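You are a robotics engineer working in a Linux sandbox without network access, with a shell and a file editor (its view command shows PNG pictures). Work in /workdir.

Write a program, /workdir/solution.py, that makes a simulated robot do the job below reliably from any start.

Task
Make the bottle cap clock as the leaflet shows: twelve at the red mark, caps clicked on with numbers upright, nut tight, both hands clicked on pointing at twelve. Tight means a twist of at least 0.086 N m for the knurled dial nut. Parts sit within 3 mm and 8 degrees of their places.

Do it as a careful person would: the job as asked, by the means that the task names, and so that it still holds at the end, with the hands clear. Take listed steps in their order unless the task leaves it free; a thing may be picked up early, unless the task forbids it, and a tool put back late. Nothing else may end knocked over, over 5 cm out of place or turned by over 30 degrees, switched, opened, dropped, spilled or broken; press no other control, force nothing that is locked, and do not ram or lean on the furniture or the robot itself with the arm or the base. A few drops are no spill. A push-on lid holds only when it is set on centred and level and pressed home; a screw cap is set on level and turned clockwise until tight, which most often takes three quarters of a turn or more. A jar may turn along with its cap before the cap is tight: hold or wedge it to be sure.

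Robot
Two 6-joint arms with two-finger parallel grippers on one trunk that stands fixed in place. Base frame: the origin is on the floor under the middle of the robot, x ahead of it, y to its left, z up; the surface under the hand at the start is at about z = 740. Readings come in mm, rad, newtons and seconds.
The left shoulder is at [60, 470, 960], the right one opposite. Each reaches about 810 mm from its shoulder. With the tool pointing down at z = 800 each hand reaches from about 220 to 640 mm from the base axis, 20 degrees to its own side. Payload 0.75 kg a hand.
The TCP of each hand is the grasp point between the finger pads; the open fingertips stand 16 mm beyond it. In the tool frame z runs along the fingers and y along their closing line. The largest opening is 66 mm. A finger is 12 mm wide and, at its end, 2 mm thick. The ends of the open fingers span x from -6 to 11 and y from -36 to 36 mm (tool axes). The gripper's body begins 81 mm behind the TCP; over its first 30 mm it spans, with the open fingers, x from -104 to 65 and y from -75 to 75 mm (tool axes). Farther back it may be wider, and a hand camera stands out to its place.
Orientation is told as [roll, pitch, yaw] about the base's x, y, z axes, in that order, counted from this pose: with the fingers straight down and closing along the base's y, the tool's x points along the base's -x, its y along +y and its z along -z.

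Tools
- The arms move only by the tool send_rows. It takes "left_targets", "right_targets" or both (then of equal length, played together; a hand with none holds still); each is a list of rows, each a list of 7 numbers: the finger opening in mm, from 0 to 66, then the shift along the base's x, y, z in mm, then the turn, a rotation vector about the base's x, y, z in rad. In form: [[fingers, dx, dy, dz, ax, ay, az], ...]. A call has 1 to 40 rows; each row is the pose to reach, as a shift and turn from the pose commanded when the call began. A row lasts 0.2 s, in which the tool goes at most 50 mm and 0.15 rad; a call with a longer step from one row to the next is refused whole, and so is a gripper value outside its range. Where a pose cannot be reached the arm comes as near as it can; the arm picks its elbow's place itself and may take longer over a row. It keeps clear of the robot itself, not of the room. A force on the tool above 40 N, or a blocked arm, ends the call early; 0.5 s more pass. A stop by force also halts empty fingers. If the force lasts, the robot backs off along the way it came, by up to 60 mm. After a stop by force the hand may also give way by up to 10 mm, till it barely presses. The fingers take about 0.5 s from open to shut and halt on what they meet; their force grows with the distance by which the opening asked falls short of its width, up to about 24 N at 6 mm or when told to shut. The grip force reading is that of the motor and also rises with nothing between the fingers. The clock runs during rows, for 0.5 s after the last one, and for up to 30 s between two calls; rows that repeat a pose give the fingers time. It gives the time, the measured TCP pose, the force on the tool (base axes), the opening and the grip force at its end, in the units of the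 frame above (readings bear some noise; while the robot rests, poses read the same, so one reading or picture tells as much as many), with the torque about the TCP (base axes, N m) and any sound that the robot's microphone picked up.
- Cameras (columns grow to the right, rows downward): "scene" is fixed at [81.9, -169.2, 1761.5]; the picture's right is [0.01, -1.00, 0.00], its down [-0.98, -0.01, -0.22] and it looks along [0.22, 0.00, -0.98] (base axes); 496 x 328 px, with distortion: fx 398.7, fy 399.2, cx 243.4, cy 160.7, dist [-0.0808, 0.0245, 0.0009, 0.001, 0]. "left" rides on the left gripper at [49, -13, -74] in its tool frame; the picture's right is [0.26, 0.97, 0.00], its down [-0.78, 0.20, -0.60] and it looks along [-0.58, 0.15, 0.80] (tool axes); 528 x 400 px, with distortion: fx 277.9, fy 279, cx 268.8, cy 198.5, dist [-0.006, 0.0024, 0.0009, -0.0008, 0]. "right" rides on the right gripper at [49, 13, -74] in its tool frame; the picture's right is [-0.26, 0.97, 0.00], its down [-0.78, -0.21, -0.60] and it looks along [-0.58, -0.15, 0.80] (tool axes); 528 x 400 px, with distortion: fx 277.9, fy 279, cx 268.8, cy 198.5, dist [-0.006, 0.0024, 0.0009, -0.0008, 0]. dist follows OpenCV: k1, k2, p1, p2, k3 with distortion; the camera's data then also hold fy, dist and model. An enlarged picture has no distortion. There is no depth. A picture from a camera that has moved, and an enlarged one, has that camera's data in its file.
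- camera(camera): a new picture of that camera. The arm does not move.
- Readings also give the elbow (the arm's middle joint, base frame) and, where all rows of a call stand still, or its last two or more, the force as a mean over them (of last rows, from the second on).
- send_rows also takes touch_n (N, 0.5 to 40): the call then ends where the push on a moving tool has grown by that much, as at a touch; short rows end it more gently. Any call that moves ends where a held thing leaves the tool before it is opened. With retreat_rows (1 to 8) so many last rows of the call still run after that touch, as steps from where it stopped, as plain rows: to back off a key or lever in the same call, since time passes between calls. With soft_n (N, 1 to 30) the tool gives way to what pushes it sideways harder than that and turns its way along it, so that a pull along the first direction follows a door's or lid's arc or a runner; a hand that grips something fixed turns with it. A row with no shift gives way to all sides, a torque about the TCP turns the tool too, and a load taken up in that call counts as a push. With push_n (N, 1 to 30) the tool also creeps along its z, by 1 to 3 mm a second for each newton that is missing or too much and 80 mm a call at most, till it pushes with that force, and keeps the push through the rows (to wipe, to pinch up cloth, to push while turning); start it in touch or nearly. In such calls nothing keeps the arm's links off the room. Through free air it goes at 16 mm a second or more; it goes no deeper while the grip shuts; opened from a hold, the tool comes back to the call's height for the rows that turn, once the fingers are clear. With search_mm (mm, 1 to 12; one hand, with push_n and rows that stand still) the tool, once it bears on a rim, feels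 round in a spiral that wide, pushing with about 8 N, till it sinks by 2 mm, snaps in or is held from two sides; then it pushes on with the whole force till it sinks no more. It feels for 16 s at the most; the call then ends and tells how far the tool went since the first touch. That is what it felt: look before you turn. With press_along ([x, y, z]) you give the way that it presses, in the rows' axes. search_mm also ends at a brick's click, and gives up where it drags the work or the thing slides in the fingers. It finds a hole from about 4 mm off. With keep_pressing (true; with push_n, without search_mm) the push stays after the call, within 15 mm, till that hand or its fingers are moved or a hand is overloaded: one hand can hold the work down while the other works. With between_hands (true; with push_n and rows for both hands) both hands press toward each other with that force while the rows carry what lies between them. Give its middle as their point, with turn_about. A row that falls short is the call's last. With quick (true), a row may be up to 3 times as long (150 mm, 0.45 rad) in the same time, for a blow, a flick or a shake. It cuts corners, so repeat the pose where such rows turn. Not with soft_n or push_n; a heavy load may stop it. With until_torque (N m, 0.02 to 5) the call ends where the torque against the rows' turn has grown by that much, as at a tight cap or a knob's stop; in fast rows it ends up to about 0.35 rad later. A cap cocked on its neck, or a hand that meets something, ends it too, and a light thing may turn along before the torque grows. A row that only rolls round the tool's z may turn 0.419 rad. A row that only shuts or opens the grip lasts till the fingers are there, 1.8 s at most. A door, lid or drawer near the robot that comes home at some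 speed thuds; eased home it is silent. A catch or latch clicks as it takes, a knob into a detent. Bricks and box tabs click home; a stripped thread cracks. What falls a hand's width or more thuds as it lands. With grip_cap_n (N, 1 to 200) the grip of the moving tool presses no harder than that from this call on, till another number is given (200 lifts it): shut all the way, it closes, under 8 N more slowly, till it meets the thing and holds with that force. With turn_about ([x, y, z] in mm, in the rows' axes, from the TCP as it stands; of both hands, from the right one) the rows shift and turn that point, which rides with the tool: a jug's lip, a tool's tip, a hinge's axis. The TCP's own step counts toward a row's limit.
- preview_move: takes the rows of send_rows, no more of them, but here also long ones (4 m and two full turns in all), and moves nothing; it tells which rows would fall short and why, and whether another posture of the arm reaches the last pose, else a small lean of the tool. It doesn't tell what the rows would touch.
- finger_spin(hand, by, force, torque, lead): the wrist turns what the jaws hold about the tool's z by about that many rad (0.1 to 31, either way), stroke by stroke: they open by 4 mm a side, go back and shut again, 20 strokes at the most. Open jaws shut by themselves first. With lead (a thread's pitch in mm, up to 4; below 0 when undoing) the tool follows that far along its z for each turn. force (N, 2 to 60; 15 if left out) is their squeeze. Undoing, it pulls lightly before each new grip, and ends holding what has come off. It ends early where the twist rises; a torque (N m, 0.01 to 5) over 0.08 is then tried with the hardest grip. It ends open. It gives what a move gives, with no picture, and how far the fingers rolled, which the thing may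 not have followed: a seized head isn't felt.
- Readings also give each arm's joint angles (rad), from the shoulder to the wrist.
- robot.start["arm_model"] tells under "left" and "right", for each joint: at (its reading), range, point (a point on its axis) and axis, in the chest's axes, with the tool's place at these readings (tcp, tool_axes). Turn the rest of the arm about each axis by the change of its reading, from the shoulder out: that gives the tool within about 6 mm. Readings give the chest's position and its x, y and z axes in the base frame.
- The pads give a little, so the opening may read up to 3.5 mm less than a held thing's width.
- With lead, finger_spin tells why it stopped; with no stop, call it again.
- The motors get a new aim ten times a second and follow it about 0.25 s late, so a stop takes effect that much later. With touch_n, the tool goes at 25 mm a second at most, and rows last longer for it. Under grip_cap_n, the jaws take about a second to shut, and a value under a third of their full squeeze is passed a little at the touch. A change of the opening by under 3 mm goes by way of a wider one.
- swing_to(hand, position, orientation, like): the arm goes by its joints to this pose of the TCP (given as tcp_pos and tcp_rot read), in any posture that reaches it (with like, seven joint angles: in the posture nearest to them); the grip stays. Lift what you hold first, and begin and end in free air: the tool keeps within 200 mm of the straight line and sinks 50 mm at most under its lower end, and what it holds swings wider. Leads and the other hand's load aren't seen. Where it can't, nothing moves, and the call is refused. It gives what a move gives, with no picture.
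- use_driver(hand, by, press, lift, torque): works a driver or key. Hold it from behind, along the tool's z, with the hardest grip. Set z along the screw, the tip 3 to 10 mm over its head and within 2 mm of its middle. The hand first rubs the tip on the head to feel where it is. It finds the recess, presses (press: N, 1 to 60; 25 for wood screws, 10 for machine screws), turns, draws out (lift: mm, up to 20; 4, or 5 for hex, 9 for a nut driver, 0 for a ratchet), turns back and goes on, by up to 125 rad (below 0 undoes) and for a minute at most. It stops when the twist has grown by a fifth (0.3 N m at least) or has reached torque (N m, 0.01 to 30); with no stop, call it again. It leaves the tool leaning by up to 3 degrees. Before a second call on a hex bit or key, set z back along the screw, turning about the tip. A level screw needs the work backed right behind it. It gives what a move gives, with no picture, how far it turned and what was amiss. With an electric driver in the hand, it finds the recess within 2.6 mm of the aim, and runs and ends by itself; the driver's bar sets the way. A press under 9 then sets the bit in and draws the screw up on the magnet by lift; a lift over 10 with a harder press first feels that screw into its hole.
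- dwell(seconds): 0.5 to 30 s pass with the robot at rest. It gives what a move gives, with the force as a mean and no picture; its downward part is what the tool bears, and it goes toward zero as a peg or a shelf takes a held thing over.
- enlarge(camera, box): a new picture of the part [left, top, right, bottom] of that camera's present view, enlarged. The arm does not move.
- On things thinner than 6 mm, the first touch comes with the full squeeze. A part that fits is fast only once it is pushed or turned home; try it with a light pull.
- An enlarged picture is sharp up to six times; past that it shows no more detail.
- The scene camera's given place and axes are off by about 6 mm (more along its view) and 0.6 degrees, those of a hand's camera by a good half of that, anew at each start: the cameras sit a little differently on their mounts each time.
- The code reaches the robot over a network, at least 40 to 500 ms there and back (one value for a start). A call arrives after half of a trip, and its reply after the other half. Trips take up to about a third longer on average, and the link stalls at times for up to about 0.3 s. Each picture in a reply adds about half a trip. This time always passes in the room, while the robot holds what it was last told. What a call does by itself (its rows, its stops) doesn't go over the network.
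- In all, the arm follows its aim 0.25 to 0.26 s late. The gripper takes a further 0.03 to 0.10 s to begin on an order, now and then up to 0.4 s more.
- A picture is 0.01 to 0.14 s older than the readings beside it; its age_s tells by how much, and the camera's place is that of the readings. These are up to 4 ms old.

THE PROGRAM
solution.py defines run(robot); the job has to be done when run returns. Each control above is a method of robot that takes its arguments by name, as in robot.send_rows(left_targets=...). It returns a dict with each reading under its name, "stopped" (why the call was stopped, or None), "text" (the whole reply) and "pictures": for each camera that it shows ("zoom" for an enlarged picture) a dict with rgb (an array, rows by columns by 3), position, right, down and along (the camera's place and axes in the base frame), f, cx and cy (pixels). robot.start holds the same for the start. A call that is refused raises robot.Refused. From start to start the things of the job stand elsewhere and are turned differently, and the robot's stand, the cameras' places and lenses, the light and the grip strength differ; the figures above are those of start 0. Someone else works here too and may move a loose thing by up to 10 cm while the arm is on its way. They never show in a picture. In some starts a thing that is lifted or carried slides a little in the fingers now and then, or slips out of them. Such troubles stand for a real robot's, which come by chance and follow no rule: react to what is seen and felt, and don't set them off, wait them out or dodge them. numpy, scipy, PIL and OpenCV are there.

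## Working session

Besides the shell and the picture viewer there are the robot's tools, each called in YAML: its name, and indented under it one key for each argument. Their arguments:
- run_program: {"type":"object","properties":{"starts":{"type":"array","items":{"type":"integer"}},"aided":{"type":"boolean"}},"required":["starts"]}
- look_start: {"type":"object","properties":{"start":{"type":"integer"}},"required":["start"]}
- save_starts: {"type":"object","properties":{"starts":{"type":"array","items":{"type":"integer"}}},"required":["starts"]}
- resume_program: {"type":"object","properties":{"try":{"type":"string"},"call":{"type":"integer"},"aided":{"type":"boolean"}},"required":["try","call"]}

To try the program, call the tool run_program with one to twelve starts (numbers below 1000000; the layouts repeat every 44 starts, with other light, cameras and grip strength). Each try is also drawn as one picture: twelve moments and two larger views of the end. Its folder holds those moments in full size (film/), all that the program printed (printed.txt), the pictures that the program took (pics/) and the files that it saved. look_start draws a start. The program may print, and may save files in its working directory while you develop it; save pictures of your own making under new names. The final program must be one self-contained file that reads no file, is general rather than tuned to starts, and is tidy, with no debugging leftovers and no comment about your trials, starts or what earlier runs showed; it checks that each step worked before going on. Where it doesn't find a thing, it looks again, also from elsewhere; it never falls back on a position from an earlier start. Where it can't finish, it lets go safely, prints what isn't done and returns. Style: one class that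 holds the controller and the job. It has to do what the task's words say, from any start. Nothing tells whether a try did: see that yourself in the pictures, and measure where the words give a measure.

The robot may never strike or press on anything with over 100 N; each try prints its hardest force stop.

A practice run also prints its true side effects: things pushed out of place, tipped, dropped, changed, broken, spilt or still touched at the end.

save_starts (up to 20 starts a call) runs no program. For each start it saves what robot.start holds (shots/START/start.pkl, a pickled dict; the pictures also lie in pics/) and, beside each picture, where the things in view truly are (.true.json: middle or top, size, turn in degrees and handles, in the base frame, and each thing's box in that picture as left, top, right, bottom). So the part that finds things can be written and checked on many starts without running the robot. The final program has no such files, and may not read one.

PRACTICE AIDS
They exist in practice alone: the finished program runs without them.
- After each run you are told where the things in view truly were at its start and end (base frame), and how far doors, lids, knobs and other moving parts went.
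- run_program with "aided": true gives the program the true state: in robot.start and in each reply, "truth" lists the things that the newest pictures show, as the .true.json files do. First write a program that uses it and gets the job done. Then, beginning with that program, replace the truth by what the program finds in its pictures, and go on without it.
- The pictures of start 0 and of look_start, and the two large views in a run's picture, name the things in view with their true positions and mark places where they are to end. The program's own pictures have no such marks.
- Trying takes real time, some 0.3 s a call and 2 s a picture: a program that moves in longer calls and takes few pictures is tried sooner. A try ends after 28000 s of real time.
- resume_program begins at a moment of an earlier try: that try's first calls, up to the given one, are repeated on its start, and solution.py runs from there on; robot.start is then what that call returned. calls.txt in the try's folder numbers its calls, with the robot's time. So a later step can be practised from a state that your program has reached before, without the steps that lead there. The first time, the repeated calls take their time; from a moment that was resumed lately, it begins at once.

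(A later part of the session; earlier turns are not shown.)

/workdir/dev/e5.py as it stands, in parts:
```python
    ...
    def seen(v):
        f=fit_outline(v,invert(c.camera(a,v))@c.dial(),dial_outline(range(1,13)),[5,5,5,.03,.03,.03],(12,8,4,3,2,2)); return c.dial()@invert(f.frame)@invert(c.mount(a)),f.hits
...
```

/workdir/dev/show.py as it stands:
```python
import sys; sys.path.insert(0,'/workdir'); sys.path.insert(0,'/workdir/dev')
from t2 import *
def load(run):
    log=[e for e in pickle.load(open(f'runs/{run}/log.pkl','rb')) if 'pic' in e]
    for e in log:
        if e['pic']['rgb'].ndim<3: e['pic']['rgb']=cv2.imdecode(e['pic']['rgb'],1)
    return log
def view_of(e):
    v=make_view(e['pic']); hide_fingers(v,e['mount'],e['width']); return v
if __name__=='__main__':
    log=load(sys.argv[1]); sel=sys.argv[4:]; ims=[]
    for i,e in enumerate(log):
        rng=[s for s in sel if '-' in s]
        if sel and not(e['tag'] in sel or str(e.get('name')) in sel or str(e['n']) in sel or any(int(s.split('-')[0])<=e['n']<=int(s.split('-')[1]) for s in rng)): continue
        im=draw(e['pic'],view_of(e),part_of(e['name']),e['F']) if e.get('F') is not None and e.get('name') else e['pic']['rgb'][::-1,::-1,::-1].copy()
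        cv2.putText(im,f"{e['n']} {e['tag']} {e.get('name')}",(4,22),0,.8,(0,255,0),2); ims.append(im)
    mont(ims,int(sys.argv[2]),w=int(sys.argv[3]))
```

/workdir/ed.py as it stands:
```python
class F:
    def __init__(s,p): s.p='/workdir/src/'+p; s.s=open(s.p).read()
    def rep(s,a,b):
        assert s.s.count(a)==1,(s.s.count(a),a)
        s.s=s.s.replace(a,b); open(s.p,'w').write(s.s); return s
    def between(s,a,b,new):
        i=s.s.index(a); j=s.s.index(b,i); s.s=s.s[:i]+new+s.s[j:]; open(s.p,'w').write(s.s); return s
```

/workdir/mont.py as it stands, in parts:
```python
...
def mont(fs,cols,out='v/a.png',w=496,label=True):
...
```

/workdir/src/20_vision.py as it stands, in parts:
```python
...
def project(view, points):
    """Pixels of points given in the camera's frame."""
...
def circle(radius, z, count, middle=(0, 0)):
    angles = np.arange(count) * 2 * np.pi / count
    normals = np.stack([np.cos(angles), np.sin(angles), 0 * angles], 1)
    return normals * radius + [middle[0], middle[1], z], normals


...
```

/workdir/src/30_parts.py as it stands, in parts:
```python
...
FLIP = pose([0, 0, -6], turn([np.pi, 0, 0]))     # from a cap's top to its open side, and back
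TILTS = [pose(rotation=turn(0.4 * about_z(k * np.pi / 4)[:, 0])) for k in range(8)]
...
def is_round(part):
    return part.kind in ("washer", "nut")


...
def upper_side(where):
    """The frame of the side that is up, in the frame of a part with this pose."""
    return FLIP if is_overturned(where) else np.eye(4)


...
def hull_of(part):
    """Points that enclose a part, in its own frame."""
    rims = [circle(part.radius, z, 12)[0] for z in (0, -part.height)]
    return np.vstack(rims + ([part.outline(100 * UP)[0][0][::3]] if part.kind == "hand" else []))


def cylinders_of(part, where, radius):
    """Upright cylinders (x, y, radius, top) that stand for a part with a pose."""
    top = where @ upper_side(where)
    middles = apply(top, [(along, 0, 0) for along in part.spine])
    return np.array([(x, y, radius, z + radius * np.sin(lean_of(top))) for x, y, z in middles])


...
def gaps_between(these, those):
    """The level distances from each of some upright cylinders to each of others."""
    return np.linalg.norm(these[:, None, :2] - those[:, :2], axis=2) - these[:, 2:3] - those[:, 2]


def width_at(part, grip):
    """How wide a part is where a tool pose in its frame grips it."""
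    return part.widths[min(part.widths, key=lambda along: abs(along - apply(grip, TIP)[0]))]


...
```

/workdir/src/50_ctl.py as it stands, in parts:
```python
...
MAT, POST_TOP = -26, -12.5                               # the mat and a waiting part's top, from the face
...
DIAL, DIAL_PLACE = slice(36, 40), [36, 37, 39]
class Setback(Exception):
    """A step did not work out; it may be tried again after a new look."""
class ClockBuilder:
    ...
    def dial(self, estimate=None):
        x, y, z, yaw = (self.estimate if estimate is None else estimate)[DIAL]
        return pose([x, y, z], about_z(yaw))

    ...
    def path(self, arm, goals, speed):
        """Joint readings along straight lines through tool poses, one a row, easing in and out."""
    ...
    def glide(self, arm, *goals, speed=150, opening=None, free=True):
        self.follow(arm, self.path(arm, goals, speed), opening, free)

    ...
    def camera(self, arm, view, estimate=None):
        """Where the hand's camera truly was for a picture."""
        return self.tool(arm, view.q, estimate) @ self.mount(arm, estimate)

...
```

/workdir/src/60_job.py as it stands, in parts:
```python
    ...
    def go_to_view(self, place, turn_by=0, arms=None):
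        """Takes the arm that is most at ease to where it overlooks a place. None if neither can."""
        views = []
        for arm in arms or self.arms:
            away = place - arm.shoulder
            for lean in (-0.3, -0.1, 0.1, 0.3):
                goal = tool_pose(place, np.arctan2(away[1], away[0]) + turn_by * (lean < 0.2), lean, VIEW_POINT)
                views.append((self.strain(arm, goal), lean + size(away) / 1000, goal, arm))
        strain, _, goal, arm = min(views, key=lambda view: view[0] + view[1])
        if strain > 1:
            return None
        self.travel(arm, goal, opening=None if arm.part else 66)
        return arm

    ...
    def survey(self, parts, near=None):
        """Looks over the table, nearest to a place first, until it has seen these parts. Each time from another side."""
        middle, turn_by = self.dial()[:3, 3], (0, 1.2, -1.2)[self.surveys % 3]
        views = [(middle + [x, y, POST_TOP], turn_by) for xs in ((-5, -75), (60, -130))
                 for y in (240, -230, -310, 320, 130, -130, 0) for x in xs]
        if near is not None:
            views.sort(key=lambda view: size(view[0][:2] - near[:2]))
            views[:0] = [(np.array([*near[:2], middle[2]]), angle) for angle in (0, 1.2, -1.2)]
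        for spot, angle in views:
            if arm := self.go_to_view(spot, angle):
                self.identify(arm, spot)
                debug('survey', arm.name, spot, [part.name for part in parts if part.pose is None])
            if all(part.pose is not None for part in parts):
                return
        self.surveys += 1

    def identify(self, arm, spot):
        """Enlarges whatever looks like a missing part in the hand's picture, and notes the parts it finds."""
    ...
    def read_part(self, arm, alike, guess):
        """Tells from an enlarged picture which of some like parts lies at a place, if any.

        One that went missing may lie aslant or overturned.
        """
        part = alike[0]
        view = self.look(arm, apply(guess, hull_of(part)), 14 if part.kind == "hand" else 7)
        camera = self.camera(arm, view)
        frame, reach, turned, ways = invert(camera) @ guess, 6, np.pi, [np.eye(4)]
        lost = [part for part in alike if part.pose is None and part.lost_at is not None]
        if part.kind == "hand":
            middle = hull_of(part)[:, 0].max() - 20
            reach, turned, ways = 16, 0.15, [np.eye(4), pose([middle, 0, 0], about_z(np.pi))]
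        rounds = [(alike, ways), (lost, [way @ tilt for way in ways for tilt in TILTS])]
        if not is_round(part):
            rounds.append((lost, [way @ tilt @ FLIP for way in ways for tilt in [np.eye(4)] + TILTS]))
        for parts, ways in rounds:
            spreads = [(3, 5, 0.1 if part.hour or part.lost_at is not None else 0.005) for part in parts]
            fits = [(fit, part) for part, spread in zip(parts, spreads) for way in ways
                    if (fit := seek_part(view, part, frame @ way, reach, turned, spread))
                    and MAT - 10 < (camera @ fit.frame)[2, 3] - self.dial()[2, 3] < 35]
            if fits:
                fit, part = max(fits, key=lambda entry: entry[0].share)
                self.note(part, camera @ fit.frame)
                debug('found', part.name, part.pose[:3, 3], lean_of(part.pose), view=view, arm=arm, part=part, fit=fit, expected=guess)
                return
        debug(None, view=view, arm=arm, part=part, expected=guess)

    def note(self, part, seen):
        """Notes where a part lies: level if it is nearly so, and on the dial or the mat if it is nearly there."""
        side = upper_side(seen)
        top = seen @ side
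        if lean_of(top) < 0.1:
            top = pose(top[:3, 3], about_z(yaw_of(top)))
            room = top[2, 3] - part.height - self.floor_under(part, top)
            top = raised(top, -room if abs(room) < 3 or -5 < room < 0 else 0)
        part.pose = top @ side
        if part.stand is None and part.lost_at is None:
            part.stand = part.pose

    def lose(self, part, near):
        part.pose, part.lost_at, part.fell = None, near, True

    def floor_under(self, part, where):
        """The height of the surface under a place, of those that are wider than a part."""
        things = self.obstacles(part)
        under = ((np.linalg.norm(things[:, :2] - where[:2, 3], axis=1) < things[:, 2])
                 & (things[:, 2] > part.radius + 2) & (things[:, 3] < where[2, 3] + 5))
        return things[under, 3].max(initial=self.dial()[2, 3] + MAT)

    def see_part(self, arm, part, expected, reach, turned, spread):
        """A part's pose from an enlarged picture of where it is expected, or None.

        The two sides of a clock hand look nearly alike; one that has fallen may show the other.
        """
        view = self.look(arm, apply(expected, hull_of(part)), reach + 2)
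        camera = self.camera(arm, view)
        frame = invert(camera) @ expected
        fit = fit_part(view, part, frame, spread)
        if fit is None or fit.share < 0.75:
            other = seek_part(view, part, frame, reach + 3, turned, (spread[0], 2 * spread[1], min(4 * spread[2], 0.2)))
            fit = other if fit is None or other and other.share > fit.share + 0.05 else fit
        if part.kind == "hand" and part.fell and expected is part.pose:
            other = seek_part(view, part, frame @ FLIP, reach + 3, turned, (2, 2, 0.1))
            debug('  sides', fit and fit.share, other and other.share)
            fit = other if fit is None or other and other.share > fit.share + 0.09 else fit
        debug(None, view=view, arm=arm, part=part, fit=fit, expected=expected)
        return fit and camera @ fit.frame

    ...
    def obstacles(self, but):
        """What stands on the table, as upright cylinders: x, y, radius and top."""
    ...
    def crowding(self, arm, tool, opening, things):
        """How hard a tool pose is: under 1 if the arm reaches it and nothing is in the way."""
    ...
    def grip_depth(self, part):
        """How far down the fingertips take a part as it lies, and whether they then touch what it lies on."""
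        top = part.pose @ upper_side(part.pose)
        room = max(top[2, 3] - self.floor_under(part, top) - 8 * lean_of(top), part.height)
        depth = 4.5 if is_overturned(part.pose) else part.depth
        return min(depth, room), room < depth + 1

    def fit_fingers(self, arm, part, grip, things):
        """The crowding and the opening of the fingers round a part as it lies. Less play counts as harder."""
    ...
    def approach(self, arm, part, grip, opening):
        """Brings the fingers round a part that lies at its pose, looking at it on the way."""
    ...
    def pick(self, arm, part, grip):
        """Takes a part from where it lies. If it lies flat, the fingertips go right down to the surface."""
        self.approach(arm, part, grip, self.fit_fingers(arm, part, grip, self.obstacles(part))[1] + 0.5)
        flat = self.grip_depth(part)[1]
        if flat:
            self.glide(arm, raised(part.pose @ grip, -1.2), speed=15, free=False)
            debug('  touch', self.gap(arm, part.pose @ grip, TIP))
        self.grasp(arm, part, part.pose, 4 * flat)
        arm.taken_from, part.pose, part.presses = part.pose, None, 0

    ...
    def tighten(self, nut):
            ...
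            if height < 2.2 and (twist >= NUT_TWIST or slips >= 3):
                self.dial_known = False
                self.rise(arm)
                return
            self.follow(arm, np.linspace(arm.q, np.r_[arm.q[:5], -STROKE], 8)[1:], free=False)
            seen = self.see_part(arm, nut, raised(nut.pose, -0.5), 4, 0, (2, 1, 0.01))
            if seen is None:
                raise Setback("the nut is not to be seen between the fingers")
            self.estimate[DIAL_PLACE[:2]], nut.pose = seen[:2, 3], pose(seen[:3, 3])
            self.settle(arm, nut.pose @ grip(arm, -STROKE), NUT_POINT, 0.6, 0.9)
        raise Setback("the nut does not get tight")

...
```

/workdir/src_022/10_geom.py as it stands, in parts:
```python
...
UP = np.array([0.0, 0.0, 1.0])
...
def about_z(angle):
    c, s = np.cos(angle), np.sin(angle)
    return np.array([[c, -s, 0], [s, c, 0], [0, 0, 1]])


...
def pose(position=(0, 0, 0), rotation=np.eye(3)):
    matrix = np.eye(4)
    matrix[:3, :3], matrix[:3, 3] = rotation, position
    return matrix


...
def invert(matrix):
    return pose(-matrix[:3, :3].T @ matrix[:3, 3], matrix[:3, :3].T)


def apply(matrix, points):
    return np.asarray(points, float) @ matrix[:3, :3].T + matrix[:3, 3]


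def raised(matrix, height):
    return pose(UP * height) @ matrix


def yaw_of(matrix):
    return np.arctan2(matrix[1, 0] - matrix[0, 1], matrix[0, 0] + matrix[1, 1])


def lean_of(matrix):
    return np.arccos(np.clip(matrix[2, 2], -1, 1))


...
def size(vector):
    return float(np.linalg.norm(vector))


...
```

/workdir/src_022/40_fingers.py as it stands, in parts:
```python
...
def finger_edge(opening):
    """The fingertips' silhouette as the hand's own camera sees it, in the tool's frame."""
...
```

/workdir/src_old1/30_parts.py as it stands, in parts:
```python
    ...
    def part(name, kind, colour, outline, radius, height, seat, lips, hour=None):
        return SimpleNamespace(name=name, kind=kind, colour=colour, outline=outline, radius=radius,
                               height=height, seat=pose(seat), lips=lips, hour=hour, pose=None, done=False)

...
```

```bash
cd /workdir; grep -n "calibrated\|held\|seen\|at grip\|found nut\|found washer\|unsettled\|width" runs/023_start44/trace.txt | head -34 | cut -c1-170; cat > /tmp/f.py <<'E'
import sys; sys.path.insert(0,'/workdir/dev')
from show import *
for e in load('023_start44'):
    if e['n'] in (291,296,310):
        v=view_of(e); T=e['C']@invert(e['mount']); print(e['n'],'expected in tool',(invert(T)@e['expected'])[:3,3], 'fit', e['F'] is not None and (e['mount']@e['F'])[:3,3], e['width'], e['expected'][:3,3])
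E
python3 /tmp/f.py; rm -f trace.txt
```

```text
2:73s #28 calibrated right 2 [0.6 0.2 0.4 0.4 0.5 0.8 0.3 0.7 0.5 0.2 0.3] [ 374.68 -123.09  776.23    0.03]
3:144s #56 calibrated left 2 [0.2 0.7 0.5 1.4 0.5 0.8 1.  1.4 0.9 0.6 0.3] [ 375.88 -126.82  777.23    0.02]
8:148s #63 found washer [349.83 177.11 762.9 ] 0.0
9:148s #64 found nut [420.66 179.65 762.7 ] 0.0
31:245s #111   seen 22 [ 0.25  1.82 -2.05] 0.01
32:250s #114   seen 0 [-0.08  0.56 -0.11] 0.02
33:252s #115   at grip [0.13 0.17 0.27]
34:253s #116   width 14.0
37:280s #128 found washer [351.   151.48 757.41] 0.0
41:288s #130   seen 22 [ 2.85  3.72 -3.12] 0.01
42:314s #146   unsettled [ 1.44 -1.57  1.97]
43:314s #147   seen 0 [ 0.05 -0.18  0.82] 0.0
44:332s #159   unsettled [ 1.61 -1.24  1.86]
45:332s #159   at grip [ 1.61 -1.24  3.06]
47:336s #161   width 13.5
50:368s #175 found washer [330.82 115.94 759.27] 0.11
54:376s #177   seen 22 [ 0.88  1.05 -5.63] 0.07
55:383s #182   seen 0 [-0.9  -0.22 -0.08] 0.01
56:401s #193   at grip [ 0.5  -0.12  1.7 ]
58:404s #195   width 0.0
63:461s #217 found washer [447.19 161.17 756.05] 0.0
67:467s #219   seen 22 [-0.95  2.63 -1.58] 0.0
68:489s #233   unsettled [ 2.27 -0.63  2.08]
69:489s #234   seen 0 [0.09 0.18 1.28] 0.01
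70:508s #246   unsettled [ 1.45 -0.91  1.85]
71:508s #246   at grip [ 1.45 -0.91  3.05]
73:512s #248   width 13.5
75:527s #257   held 13.5 False [0. 0. 0.] [0. 0. 0.]
77:539s #266   held 13.5 True [ 1.7  -0.22  0.53] [ 0.78 -7.94  0.  ]
78:559s #278   unsettled [ 0.62 -0.85 -0.18]
91:582s #291   seen 22 [-1.33  0.25  1.66] 0.0
92:598s #301   at grip [ 0.16 -0.19 -0.58]
93:599s #302   width 6.0
133:794s #409 SETBACK the nut is nowhere to be seen
291 expected in tool [16.84  4.4  32.44] fit [16.93  5.26 30.48] 41.6 [420.66 179.65 762.7 ]
296 expected in tool [ 5.27  1.06 10.02] fit False 29.6 [419.33 179.9  764.36]
310 expected in tool [13.95 -0.97 27.9 ] fit False 41.1 [419.33 179.9  764.36]
```

```bash
cd /workdir; cat > /tmp/f.py <<'E'
import sys; sys.path.insert(0,'/workdir/dev')
from show import *
ims=[]
for e in load('023_start44'):
    if e['n'] in (114,296,310,291):
        v=view_of(e); im=e['pic']['rgb'][...,::-1].copy()
        pts=[apply(invert(e['mount']),finger_edge(e['width'])[0]),apply(invert(e['C'])@e['expected'],circle(7,-6,40)[0]),apply(invert(e['C'])@e['expected'],circle(10,0,40)[0])]
        for P,c in zip(pts,[(0,255,0),(255,0,255),(255,255,0)]):
            for px in project(v,P): cv2.circle(im,tuple(np.round(px*16).astype(int)),24,c,-1,cv2.LINE_AA,4)
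        ims.append(im[::-1,::-1].copy())
mont(ims,4,w=500)
E
python3 /tmp/f.py; rm -f trace.txt
```

```text
(no output)
```

View /workdir/v/a.png

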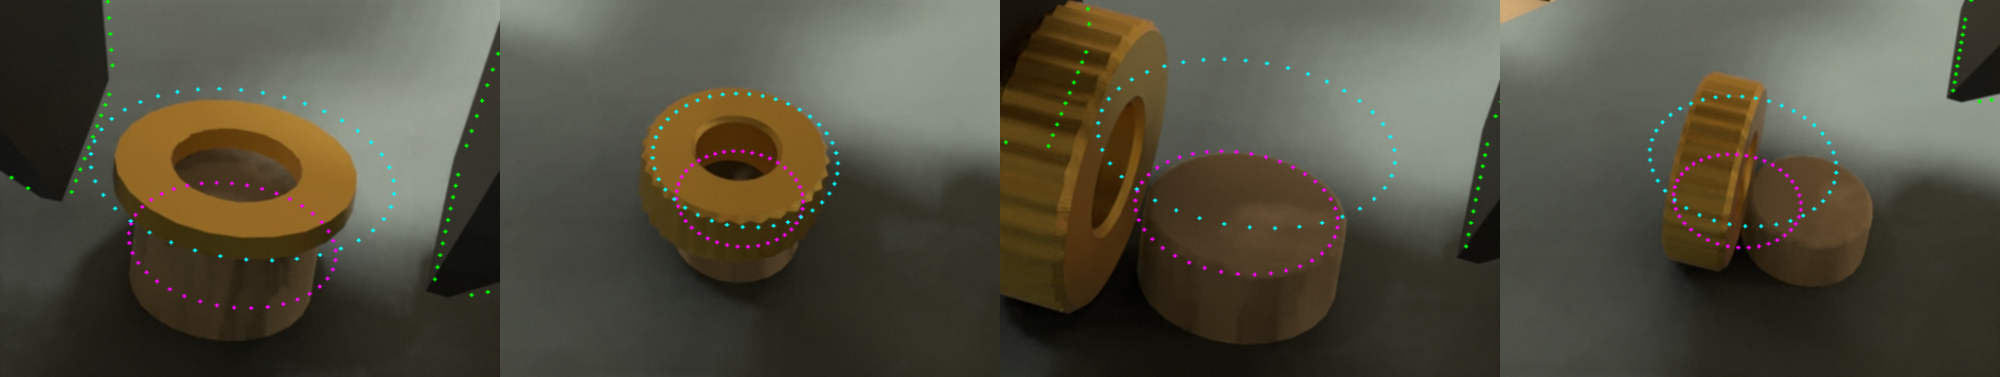

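```bash
cd /workdir; python3 - <<'E'
import glob,re
out=[]
for f in sorted(glob.glob('runs/02*/trace.txt')):
    cur=None
    for l in open(f):
        m=re.search(r'(plan|hand over) (washer|nut|hour hand|minute hand|cap \d+) (left|right) (\S+)',l)
        if m: cur=[f[5:-10],m[2].split()[0],float(m[4]),None]
        elif cur and ' touch ' in l: cur[3]=l.split('touch')[1].strip()
        elif cur and ' width ' in l:
            if cur[3]: out.append((cur[1],cur[2],float(l.split()[-1]),cur[3],cur[0]))
            cur=None
for o in sorted(out):
    if o[0]=='washer': print(o)
from collections import Counter
print(Counter((o[0],o[1]>.35,o[2]>5) for o in out))
E
```

```text
('washer', 0.0, 14.0, '[0.88 0.79 1.51]', '022_start203')
('washer', 0.0, 14.0, '[1.04 1.31 1.18]', '022_start203')
('washer', 0.15, 13.8, '[-0.01 -0.64  0.39]', '023_start186')
('washer', 0.15, 13.8, '[0.51 0.52 0.57]', '022_start186')
('washer', 0.15, 13.8, '[0.56 0.98 0.48]', '022_start186')
('washer', 0.3, 0.0, '[ 0.87 -0.31  0.41]', '022_start192')
('washer', 0.3, 0.0, '[0.59 0.5  0.16]', '022_start182')
('washer', 0.3, 13.7, '[ 0.13 -0.09  0.1 ]', '023_start178')
('washer', 0.3, 13.7, '[ 0.44 -1.    0.05]', '023_start178')
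('washer', 0.3, 13.7, '[ 0.66 -0.62  2.18]', '022_start178')
('washer', 0.4, 0.0, '[ 1.43 -2.37  2.64]', '023_start182')
('washer', 0.4, 0.0, '[-0.98  0.68 -0.61]', '022_start195')
('washer', 0.4, 0.0, '[0.83 1.2  0.23]', '022_start182')
('washer', 0.4, 13.7, '[ 0.11  0.03 -0.95]', '023_start182')
('washer', 0.4, 13.8, '[ 0.84 -0.91 -0.42]', '022_start195')
('washer', 0.4, 13.8, '[ 0.97 -2.31  1.72]', '022_start195')
('washer', 0.4, 13.9, '[0.3  1.75 0.02]', '022_start182')
('washer', 0.5, 0.0, '[ 0.18 -0.79  0.94]', '023_start182')
('washer', 0.5, 0.0, '[ 0.38  0.81 -0.87]', '022_start213')
('washer', 0.5, 0.0, '[ 0.65 -0.25  1.69]', '023_start44')
('washer', 0.5, 0.0, '[ 0.97 -1.33 -0.65]', '023_start182')
('washer', 0.5, 0.0, '[ 1.15 -0.46 -0.09]', '022_start182')
('washer', 0.5, 0.0, '[ 1.63 -1.6   0.89]', '022_start213')
('washer', 0.5, 0.0, '[ 3.38 -0.58  0.36]', '022_start182')
('washer', 0.5, 0.0, '[-0.16 -0.6  -0.24]', '023_start182')
('washer', 0.5, 0.0, '[-0.17 -0.55 -0.62]', '022_start213')
('washer', 0.5, 0.0, '[-0.36  0.3  -1.16]', '023_start182')
('washer', 0.5, 13.5, '[ 1.55 -0.98  3.06]', '023_start44')
('washer', 0.5, 13.5, '[ 1.94 -1.22  3.  ]', '023_start44')
('washer', 0.5, 13.7, '[ 0.79 -0.61  1.76]', '022_start213')
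('washer', 0.5, 13.7, '[ 1.66 -0.56  0.06]', '022_start213')
('washer', 0.5, 13.7, '[ 2.39 -1.65 -0.31]', '022_start182')
('washer', 0.5, 13.8, '[ 0.54  0.35 -1.08]', '023_start186')
('washer', 0.6, 0.0, '[ 2.01 -1.16  0.43]', '023_start182')
Counter({('hour', False, True): 23, ('nut', False, True): 19, ('washer', True, False): 14, ('nut', True, True): 13, ('cap', False, True): 12, ('washer', True, True): 10, ('cap', True, True): 8, ('washer', False, True): 8, ('minute', False, True): 8, ('washer', False, False): 2, ('minute', True, True): 1, ('hour', False, False): 1, ('minute', False, False): 1})
```

```bash
cd /workdir; for s in 47 178; do grep "dial moved\|dragged\|bring\|=====" runs/023_start$s/trace.txt | cut -c1-110 | awk '{k=$3 $4; if(k!=p) print; p=k}' | head -22; echo; done
```

```text
13s #6 dial moved [76.22 45.59  0.97] 2.33 [(70, 84), (19, 20), (83, 83), (33, 42), (20, 20), (156, 158)]
228s #102 ===== washer
228s #102 bring [512.74 -13.25] [497.74  -3.25] 51.8 1.8 False
242s #108   dragged 3.0 [-0.2   0.49  0.17]
247s #112 dial moved [-0.17  0.04  0.07] 0.65 [(70, 71), (20, 20), (76, 76), (39, 40), (19, 19), (128, 129)]
338s #162 bring [510.13 -10.49] [500.13  -0.49] 40.42 1.41 False
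422s #202 ===== nut
422s #202 bring [510.42 -11.42] [510.42 -11.42] 0.0 0.0 False
648s #328 bring [506.78 -14.03] [451.78 -59.03] 279.9 85.08 True
669s #338   dragged 3.0 [-56.15 -46.14   0.26]
675s #342 dial moved [ 0.14  0.72 -0.35] 11.3 [(70, 70), (20, 20), (70, 70), (32, 32), (16, 16), (137, 138)]
1063s #538 bring [424.87 -96.97] [449.87 -71.97] 137.38 3.54 False
1074s #543   dragged 3.0 [23.67 22.75 -0.51]
1080s #547 dial moved [ 0.31  0.48 -0.15] 18.51 [(68, 70), (20, 20), (68, 68), (32, 32), (16, 16), (126, 129)]
1170s #592 ===== hour hand
1170s #592 bring [448.25 -73.93] [448.25 -68.93] 7.65 0.5 False
1418s #725 bring [449.62 -74.04] [449.62 -69.04] 7.65 0.5 False
1513s #770 ===== minute hand
1513s #770 bring [449.28 -73.84] [449.28 -68.84] 7.65 0.5 False
1533s #779 bring [449.44 -73.75] [449.44 -68.75] 0.57 0.5 True
1596s #816 bring [449.76 -73.58] [449.76 -68.58] 0.57 0.5 True
1603s #819 bring [449.68 -73.56] [449.68 -68.56] 0.57 0.5 True

11s #6 dial moved [21.76 41.24  0.07] 0.25 [(69, 89), (20, 20), (73, 73), (32, 32), (16, 16), (156, 166)]
194s #108 ===== washer
194s #108 bring [460.48  -7.8 ] [460.48  -7.8 ] 0.0 0.0 False
351s #209 ===== nut
351s #209 bring [459.87  -7.3 ] [459.87  -7.3 ] 0.0 0.0 False
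481s #293 bring [459.07  -7.09] [409.07 -52.09] 198.61 15.51 True
509s #308   dragged 2.9 [-49.54 -45.62  -0.16]
515s #312 dial moved [ 0.07  0.41 -0.39] -0.07 [(74, 74), (20, 20), (74, 74), (36, 36), (17, 17), (135, 139)]
817s #485 ===== hour hand
819s #487 dial moved [-0.48 -0.7  -0.72] 6.86 [(71, 71), (20, 20), (72, 72), (40, 40), (17, 17), (129, 135)]
819s #487 bring [394.26 -77.11] [414.26 -52.11] 117.35 3.2 False
831s #494   dragged 2.9 [19.28 22.32 -0.14]
836s #498 dial moved [-0.31  0.06 -0.27] 8.05 [(72, 72), (20, 20), (73, 73), (40, 40), (19, 19), (127, 131)]
869s #523 bring [413.04 -55.43] [413.04 -55.43] 0.1 0.1 True
992s #609 ===== minute hand
992s #609 bring [413.6  -55.89] [413.6  -50.89] 1.39 0.5 False
```

```bash
cd /workdir; awk '$1+0>=675 && $1+0<=1064' runs/023_start47/trace.txt | grep -v "down\|twist" | cut -c1-130 | head -60; for s in 133 135 136 143 144 145 152 164; do echo $s $(grep -A200 "===== nut" runs/021_start$s/trace.txt | grep "bring\|dial moved\|dragged" | head -5 | cut -c1-60 | tr '\n' '|'); done
```

```text
675s #342 dial moved [ 0.14  0.72 -0.35] 11.3 [(70, 70), (20, 20), (70, 70), (32, 32), (16, 16), (137, 138)]
684s #344   seen 22 [-1.1  -1.09 -0.3 ] 0.01
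696s #352   seen 0 [-0.23  0.03  0.03] 0.01
715s #364   unsettled [-0.12 -0.04  0.39]
715s #364   at grip [-0.12 -0.04  0.19]
726s #368  stroke 5.27 0 0.06
759s #383  stroke 4.43 0 0.06
786s #394  stroke 4.41 0 0.07
814s #406  stroke 3.89 0 0.06
836s #414  stroke 3.49 0 0.07
861s #424  stroke 3.25 0 0.06
898s #444  stroke 2.44 0 0.07
940s #468  stroke 2.1 0 0.07
980s #490  stroke 1.68 0 0.07
1016s #509  stroke 1.07 0 0.06
1055s #533  stroke 0.27 0.13 0.07
1059s #535 END nut done
1059s #536   truth [([433.0, -97.0, 780.0], 72.0, 0)]
1063s #538 dial moved [ 0.86 -0.55 -0.39] 18.45 [(68, 68), (20, 20), (71, 71), (32, 32), (16, 16), (129, 130)]
1063s #538 bring [424.87 -96.97] [449.87 -71.97] 137.38 3.54 False
133
135 1646s #1079 bring [464.12 3.2 ] [479.12 3.2 ] 4.11 1.5 F|1694s #1114 bring [464.31 3.68] [449.31 -61.32] 220.91 80.|1713s #1121 dragged 2.9 [-18.99 -56.8 -0.07]|1718s #1125 dial moved [ 0.18 0.11 -0.22] -0.52 [(69, 69), |2062s #1316 dial moved [-0.04 -0.22 -0.21] 3.87 [(70, 70), (|
136 1655s #957 bring [412.7 -21.08] [412.7 -21.08] 0.0 0.0 Fal|1718s #997 bring [413.2 -19.65] [413.2 -24.65] 7.42 0.5 Fa|2073s #1182 dial moved [ 1.98 -1.3 0.12] 72.84 [(73, 73), |2073s #1182 bring [401.87 -35.33] [401.87 -35.33] 0.0 0.0 Fa|2115s #1211 bring [401.01 -34.66] [401.01 -34.66] 0.0 0.0 Fa|
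143 953s #670 bring [401.02 -83.82] [396.02 -78.82] 18.71 4.91 F|1013s #715 bring [401.69 -83. ] [406.69 -88. ] 2.2 0.94 Fa|1283s #855 dial moved [ 0.35 -2.26 0.09] -3.52 [(73, 73), (|1283s #855 bring [ 383.45 -103.58] [ 383.45 -113.58] 29.3 1.|1339s #899 bring [ 382.75 -104.13] [ 382.75 -114.13] 29.3 1.|
144 1127s #729 bring [453.88 18.78] [453.88 18.78] 0.34 0.34 F|1183s #771 bring [453.33 19.5 ] [453.33 49.5 ] 159.3 103.6|1198s #781 dragged 2.9 [-2.79 23.28 0.16]|1202s #785 dial moved [-0.15 -0.65 -0.06] -92.25 [(72, 72), |1526s #957 bring [432.04 58.74] [447.04 38.74] 96.63 2.5 F|
145 1277s #773 bring [446.35 -15.3 ] [446.35 -15.3 ] 0.0 0.0 Fal|1323s #804 bring [446.17 -15.59] [446.17 -75.59] 153.6 33.15|1343s #811 dragged 2.9 [ -5.28 -52.54 -0.34]|1348s #815 dial moved [ 1.54 -0.78 -0.08] 2.39 [(76, 76), (2|1698s #1010 bring [432.2 -78.45] [432.2 -63.45] 58.54 1.5 |
152 1294s #873 bring [429.78 -67.23] [424.78 -62.23] 21.32 1.17 |1359s #917 bring [430.26 -68.42] [430.26 -68.42] 0.0 0.0 Fal|1627s #1057 bring [424.95 -82.77] [424.95 -82.77] 0.0 0.0 Fa|1671s #1091 bring [425.01 -82.93] [425.01 -82.93] 0.0 0.0 Fa|
164
```

```bash
cd /workdir; cp -r src src_023; python3 - <<'E'
from ed import F
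f=F('60_job.py')
f.rep('''        middle, turn_by = self.dial()[:3, 3], (0, 1.2, -1.2)[self.surveys % 3]
        views = [(middle + [x, y, POST_TOP], turn_by) for xs''','''        middle, turns = self.dial()[:3, 3], np.roll([0, 1.2, -1.2], -self.surveys)
        self.surveys += 1
        views = [(middle + [x, y, POST_TOP], turns[0]) for xs''')
f.rep('for angle in (0, 1.2, -1.2)]\n        for spot','for angle in turns]\n        for spot')
f.rep('''                return
        self.surveys += 1
''','''                return
''')
f.rep('''            reach, turned, ways = 16, 0.15, [np.eye(4), pose([middle, 0, 0], about_z(np.pi))]
        rounds = [(alike, ways), (lost, [way @ tilt for way in ways for tilt in TILTS])]
        if not is_round(part):
''','''            reach, turned, ways = 16, 0.15, [np.eye(4), pose([middle, 0, 0], about_z(np.pi))]
            ways += [way @ FLIP for way in ways if lost]
        rounds = [(alike, ways), (lost, [way @ tilt for way in ways for tilt in TILTS])]
        if part.hour:
''')
f.rep("self.note(part, camera @ fit.frame)","self.note(part, camera @ fit.frame, camera[:3, 3])")
f.between('    def note(self','    def lose(self','''    def note(self, part, seen, eye=None):
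        """Notes where a part lies. Off its stand it is taken to rest on the dial or the mat if it nearly does.

        `eye` is the camera's place if it was seen from afar, which leaves its distance unsure.
        """
        side = upper_side(seen)
        top = seen @ side
        if lean_of(top) < 0.1:
            top = pose(top[:3, 3], about_z(yaw_of(top)))
        if part.lost_at is not None:
            floor, things = self.floor_under(part, top), self.obstacles(part)
            room = apply(top, hull_of(part))[:, 2].min() - floor
            ray = UP if eye is None else (eye - top[:3, 3]) / (eye - top[:3, 3])[2]
            resting = pose(-room * ray) @ top
            gaps = gaps_between(cylinders_of(part, resting, part.radius), things[things[:, 3] > floor + 1])
            if -10 < room < (10 if eye is not None and gaps.min(initial=0) > -2 else 3):
                top = resting
        part.pose = top @ side
        if part.stand is None and part.lost_at is None:
            part.stand = part.pose

''')
f.rep("other.share > fit.share + 0.09","other.share > fit.share + 0.04")
f.rep('''        self.approach(arm, part, grip, self.fit_fingers(arm, part, grip, self.obstacles(part))[1] + 0.5)
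        flat = self.grip_depth(part)[1]
        if flat:
            self.glide(arm, raised(part.pose @ grip, -1.2), speed=15, free=False)''','''        things = self.obstacles(part)
        opening = self.fit_fingers(arm, part, grip, things)[1] + 0.5
        has_room = self.crowding(arm, part.pose @ grip, opening + 15, things) < 1
        self.approach(arm, part, grip, opening + 7 * has_room)
        flat = self.grip_depth(part)[1]
        if flat:
            self.glide(arm, raised(part.pose @ grip, -2.5 if part.kind == "washer" else -1.2), speed=15, free=False)''')
f.rep('''            self.estimate[DIAL_PLACE[:2]], nut.pose''','''            self.drawn += seen[:2, 3] - nut.pose[:2, 3]
            self.estimate[DIAL_PLACE[:2]], nut.pose''')
g=F('70_steps.py')
g.rep('''                return None
            raise Setback(f"no arm can carry''','''                return None
            self.lose(part, part.pose[:3, 3])
            raise Setback(f"no arm can carry''')
E
sed -n '/def approach/,/def close_in/p' src/60_job.py; cat dev/t9.py | head -40
```

```text
    def approach(self, arm, part, grip, opening):
        """Brings the fingers round a part that lies at its pose, looking at it on the way."""
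        self.travel(arm, drawn_back(part.pose, grip, 22), opening=max(opening + 12, 40))
        for height, reach in ((22, 8), (0, 2)):
            tilted = lean_of(part.pose @ upper_side(part.pose)) > 0.05
            seen = self.see_part(arm, part, part.pose, reach, 0.3, (2, 3 if height else 1, 0.1 if tilted else 0.02))
            if seen is None and height:
                self.lose(part, part.pose[:3, 3])
                raise Setback(f"the {part.name} is not where it was")
            if seen is not None:
                debug('  seen', height, seen[:3, 3] - part.pose[:3, 3], lean_of(seen))
                tilt = lean_of(invert(part.pose) @ seen)
                self.note(part, seen)
                if tilt > 0.2:
                    raise Setback(f"the {part.name} has tipped")
            self.close_in(arm, part.pose, grip, opening if height else None, 1.2 if self.grip_depth(part)[1] else -0.2)
        debug('  at grip', self.gap(arm, part.pose @ grip, TIP))

    def close_in(self, arm, where, grip, opening, short):
# kinematic dry run of the planning over all layouts
import sys; sys.path.insert(0,'/workdir')
import solution as S, numpy as np, pickle, json, time
from solution import *
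S.debug=lambda *a,**k:None; S.snapshot=lambda c:None
class RB:
    class Refused(Exception): pass
NUM='one two three four five six seven eight nine ten eleven twelve'.split()
class Dry(ClockBuilder):
    def find_dial(s,arms=None): s.dial_known=True; return (arms or s.arms)[0]
    def pick(s,arm,part,grip):
        s.ev.append(f"{arm.name[0]}{lean_of(grip@pose(rotation=TOOL_DOWN)):.1f}"); arm.part=part; arm.held=invert(grip); part.pose=None; part.lost_at=np.zeros(3)
    def set_down(s,arm,where): s.ev.append('H'); s.note(arm.part,where); arm.part=None
    def put_on(s,arm,target): arm.part.pose=raised(s.dial()@target,5.5*(arm.part.kind=='nut')); arm.part.clicked=arm.part.kind=='hand'; arm.part=None
    def misplacement(s,arm,part): return invert(s.dial()@part.seat)@part.pose
    def press_home(s,part):
        plan=s.plan_press(part)
        if plan is None: s.bring_dial([part],urgent=True); raise Setback('press')
        part.clicked=True; return plan[0]
    def tighten(s,nut):
        def strain(arm):
            away=nut.pose[:3,3]-arm.shoulder
            return s.strain(arm,tool_pose(nut.pose[:3,3]-UP*5.6,np.arctan2(away[1],away[0]),0,NUT_POINT))
        s.bring_dial([nut],UPRIGHT_REACH,urgent=min(map(strain,s.arms))>1); m=min(map(strain,s.arms)); s.ev.append(f'T{m:.1f}')
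        if m>1.2: raise Setback('upright')
    def move_dial(s,place):
        s.pin.pose=s.dial()@s.pin.seat
        plan=s.plan(s.pin,[(0,pose([*place,s.pin.pose[2,3]],s.pin.pose[:3,:3]))],.8)
        if plan is None: s.ev.append('NODRAG'); return False
        s.ev.append(f"D{(place-s.dial()[:2,3]).round().astype(int).tolist()}"); s.drawn+=place-s.dial()[:2,3]; s.shift_dial(pose([*place,0],s.dial()[:3,:3])); return True
    def recover(s): s.ev.append('!')
def layout(n):
    st=pickle.load(open(f'shots/{n}/start.pkl','rb')); rb=RB(); rb.start=st; c=Dry(rb); c.reply={"time":0}; c.ev=[]; th={}
    for cam in('scene','left','right'):
        try:
            for t in json.load(open(f'shots/{n}/pics/000_{cam}.true.json'))['things']: th[t['name']]=t
        except FileNotFoundError: pass
    d=th['clock dial']; c.estimate[DIAL]=*d['centre'][:2],d['foot_top_z'][0]+26,np.radians(d['yaw']+90)
    for p in c.parts:
        t=th.get(f'number {NUM[p.hour-1]} cap' if p.hour else {'washer':'brass washer','nut':'knurled dial nut'}.get(p.name,p.name))
```

```bash
cd /workdir; python3 - <<'E'
from ed import F
f=F('60_job.py')
f.rep("opening=max(opening + 12, 40))","opening=max(width_at(part, grip) + 21, 40))")
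f.rep("room = apply(top, hull_of(part))[:, 2].min() - floor","room = top[2, 3] - part.height * top[2, 2] - part.radius * size(top[2, :2]) - floor")
f.rep('''        has_room = self.crowding(arm, part.pose @ grip, opening + 15, things) < 1
        self.approach(arm, part, grip, opening + 7 * has_room)''','''        roomy = self.crowding(arm, part.pose @ grip, opening + 15, things) < 1
        self.approach(arm, part, grip, opening + 7 * roomy)''')
E
./mk.sh dev/dbg.py dev/full.py; cat dev/full.py; timeout 500 python3 dev/t9.py 0 6 1 | cut -c1-220; rm -f trace.txt
```

```text
def body(c,rb): c.build()
0 [ 376. -126.] 1 ok <<[-11.  46.]>>D[-10, -25]r0.6|r0.0|r0.5|r0.0|r0.2|l0.6|r0.0|l0.0|r0.0|l0.0|r0.0|r0.0|l0.5|l0.5T0.0|r0.2|r0.0| end 27 8s
1 [ 480. -110.] 0 ok l0.6Hr0.4|r0.2|<<[-28.  44.]>>D[0, -25]l0.5Hr0.0|r0.0|r0.4|l0.6|r0.0|l0.3|r0.2|l0.3|r0.4|r0.4|D[-35, 25]l0.5|l0.5T0.0|r0.0|r0.0| end 35 8s
2 [459.  -7.] 0 ok D[-30, -15]l0.6|r0.3|<<[-37.  42.]>>l0.5|r0.0|l0.3|l0.0|r0.0|l0.0|r0.4|l0.0|r0.6|r0.0Hl0.2|l0.0|l0.0T0.0|r0.2|r0.2| end 34 8s
3 [520. -13.] 1 ok D[-65, -20]l0.3Hr0.5|<<[-59.  15.]>>r0.2|l0.6|r0.0|l0.4|l0.2|r0.3|l0.0|r0.3|l0.0|r0.5|r0.5|l0.2|l0.2T0.0|D[30, 10]r0.2|r0.3| end 36 8s
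4 [407. -16.] 83 ok l0.0|<<[-16. -13.]>>r0.5|l0.3|r0.3|l0.6|l0.0Hr0.0|r0.2|l0.3|r0.0|l0.0|r0.0|r0.3|l0.3|l0.2T0.0|r0.0|r0.0| end 0 8s
5 [462. -28.] 0 ok <<[-22. -18.]>>l0.2Hr0.4|r0.2|l0.2Hr0.2|r0.0|l0.6|l0.4|r0.0|l0.0|r0.3|l0.0|r0.5|r0.5|l0.5|l0.4T0.2|r0.0|r0.0| end 0 8s
```

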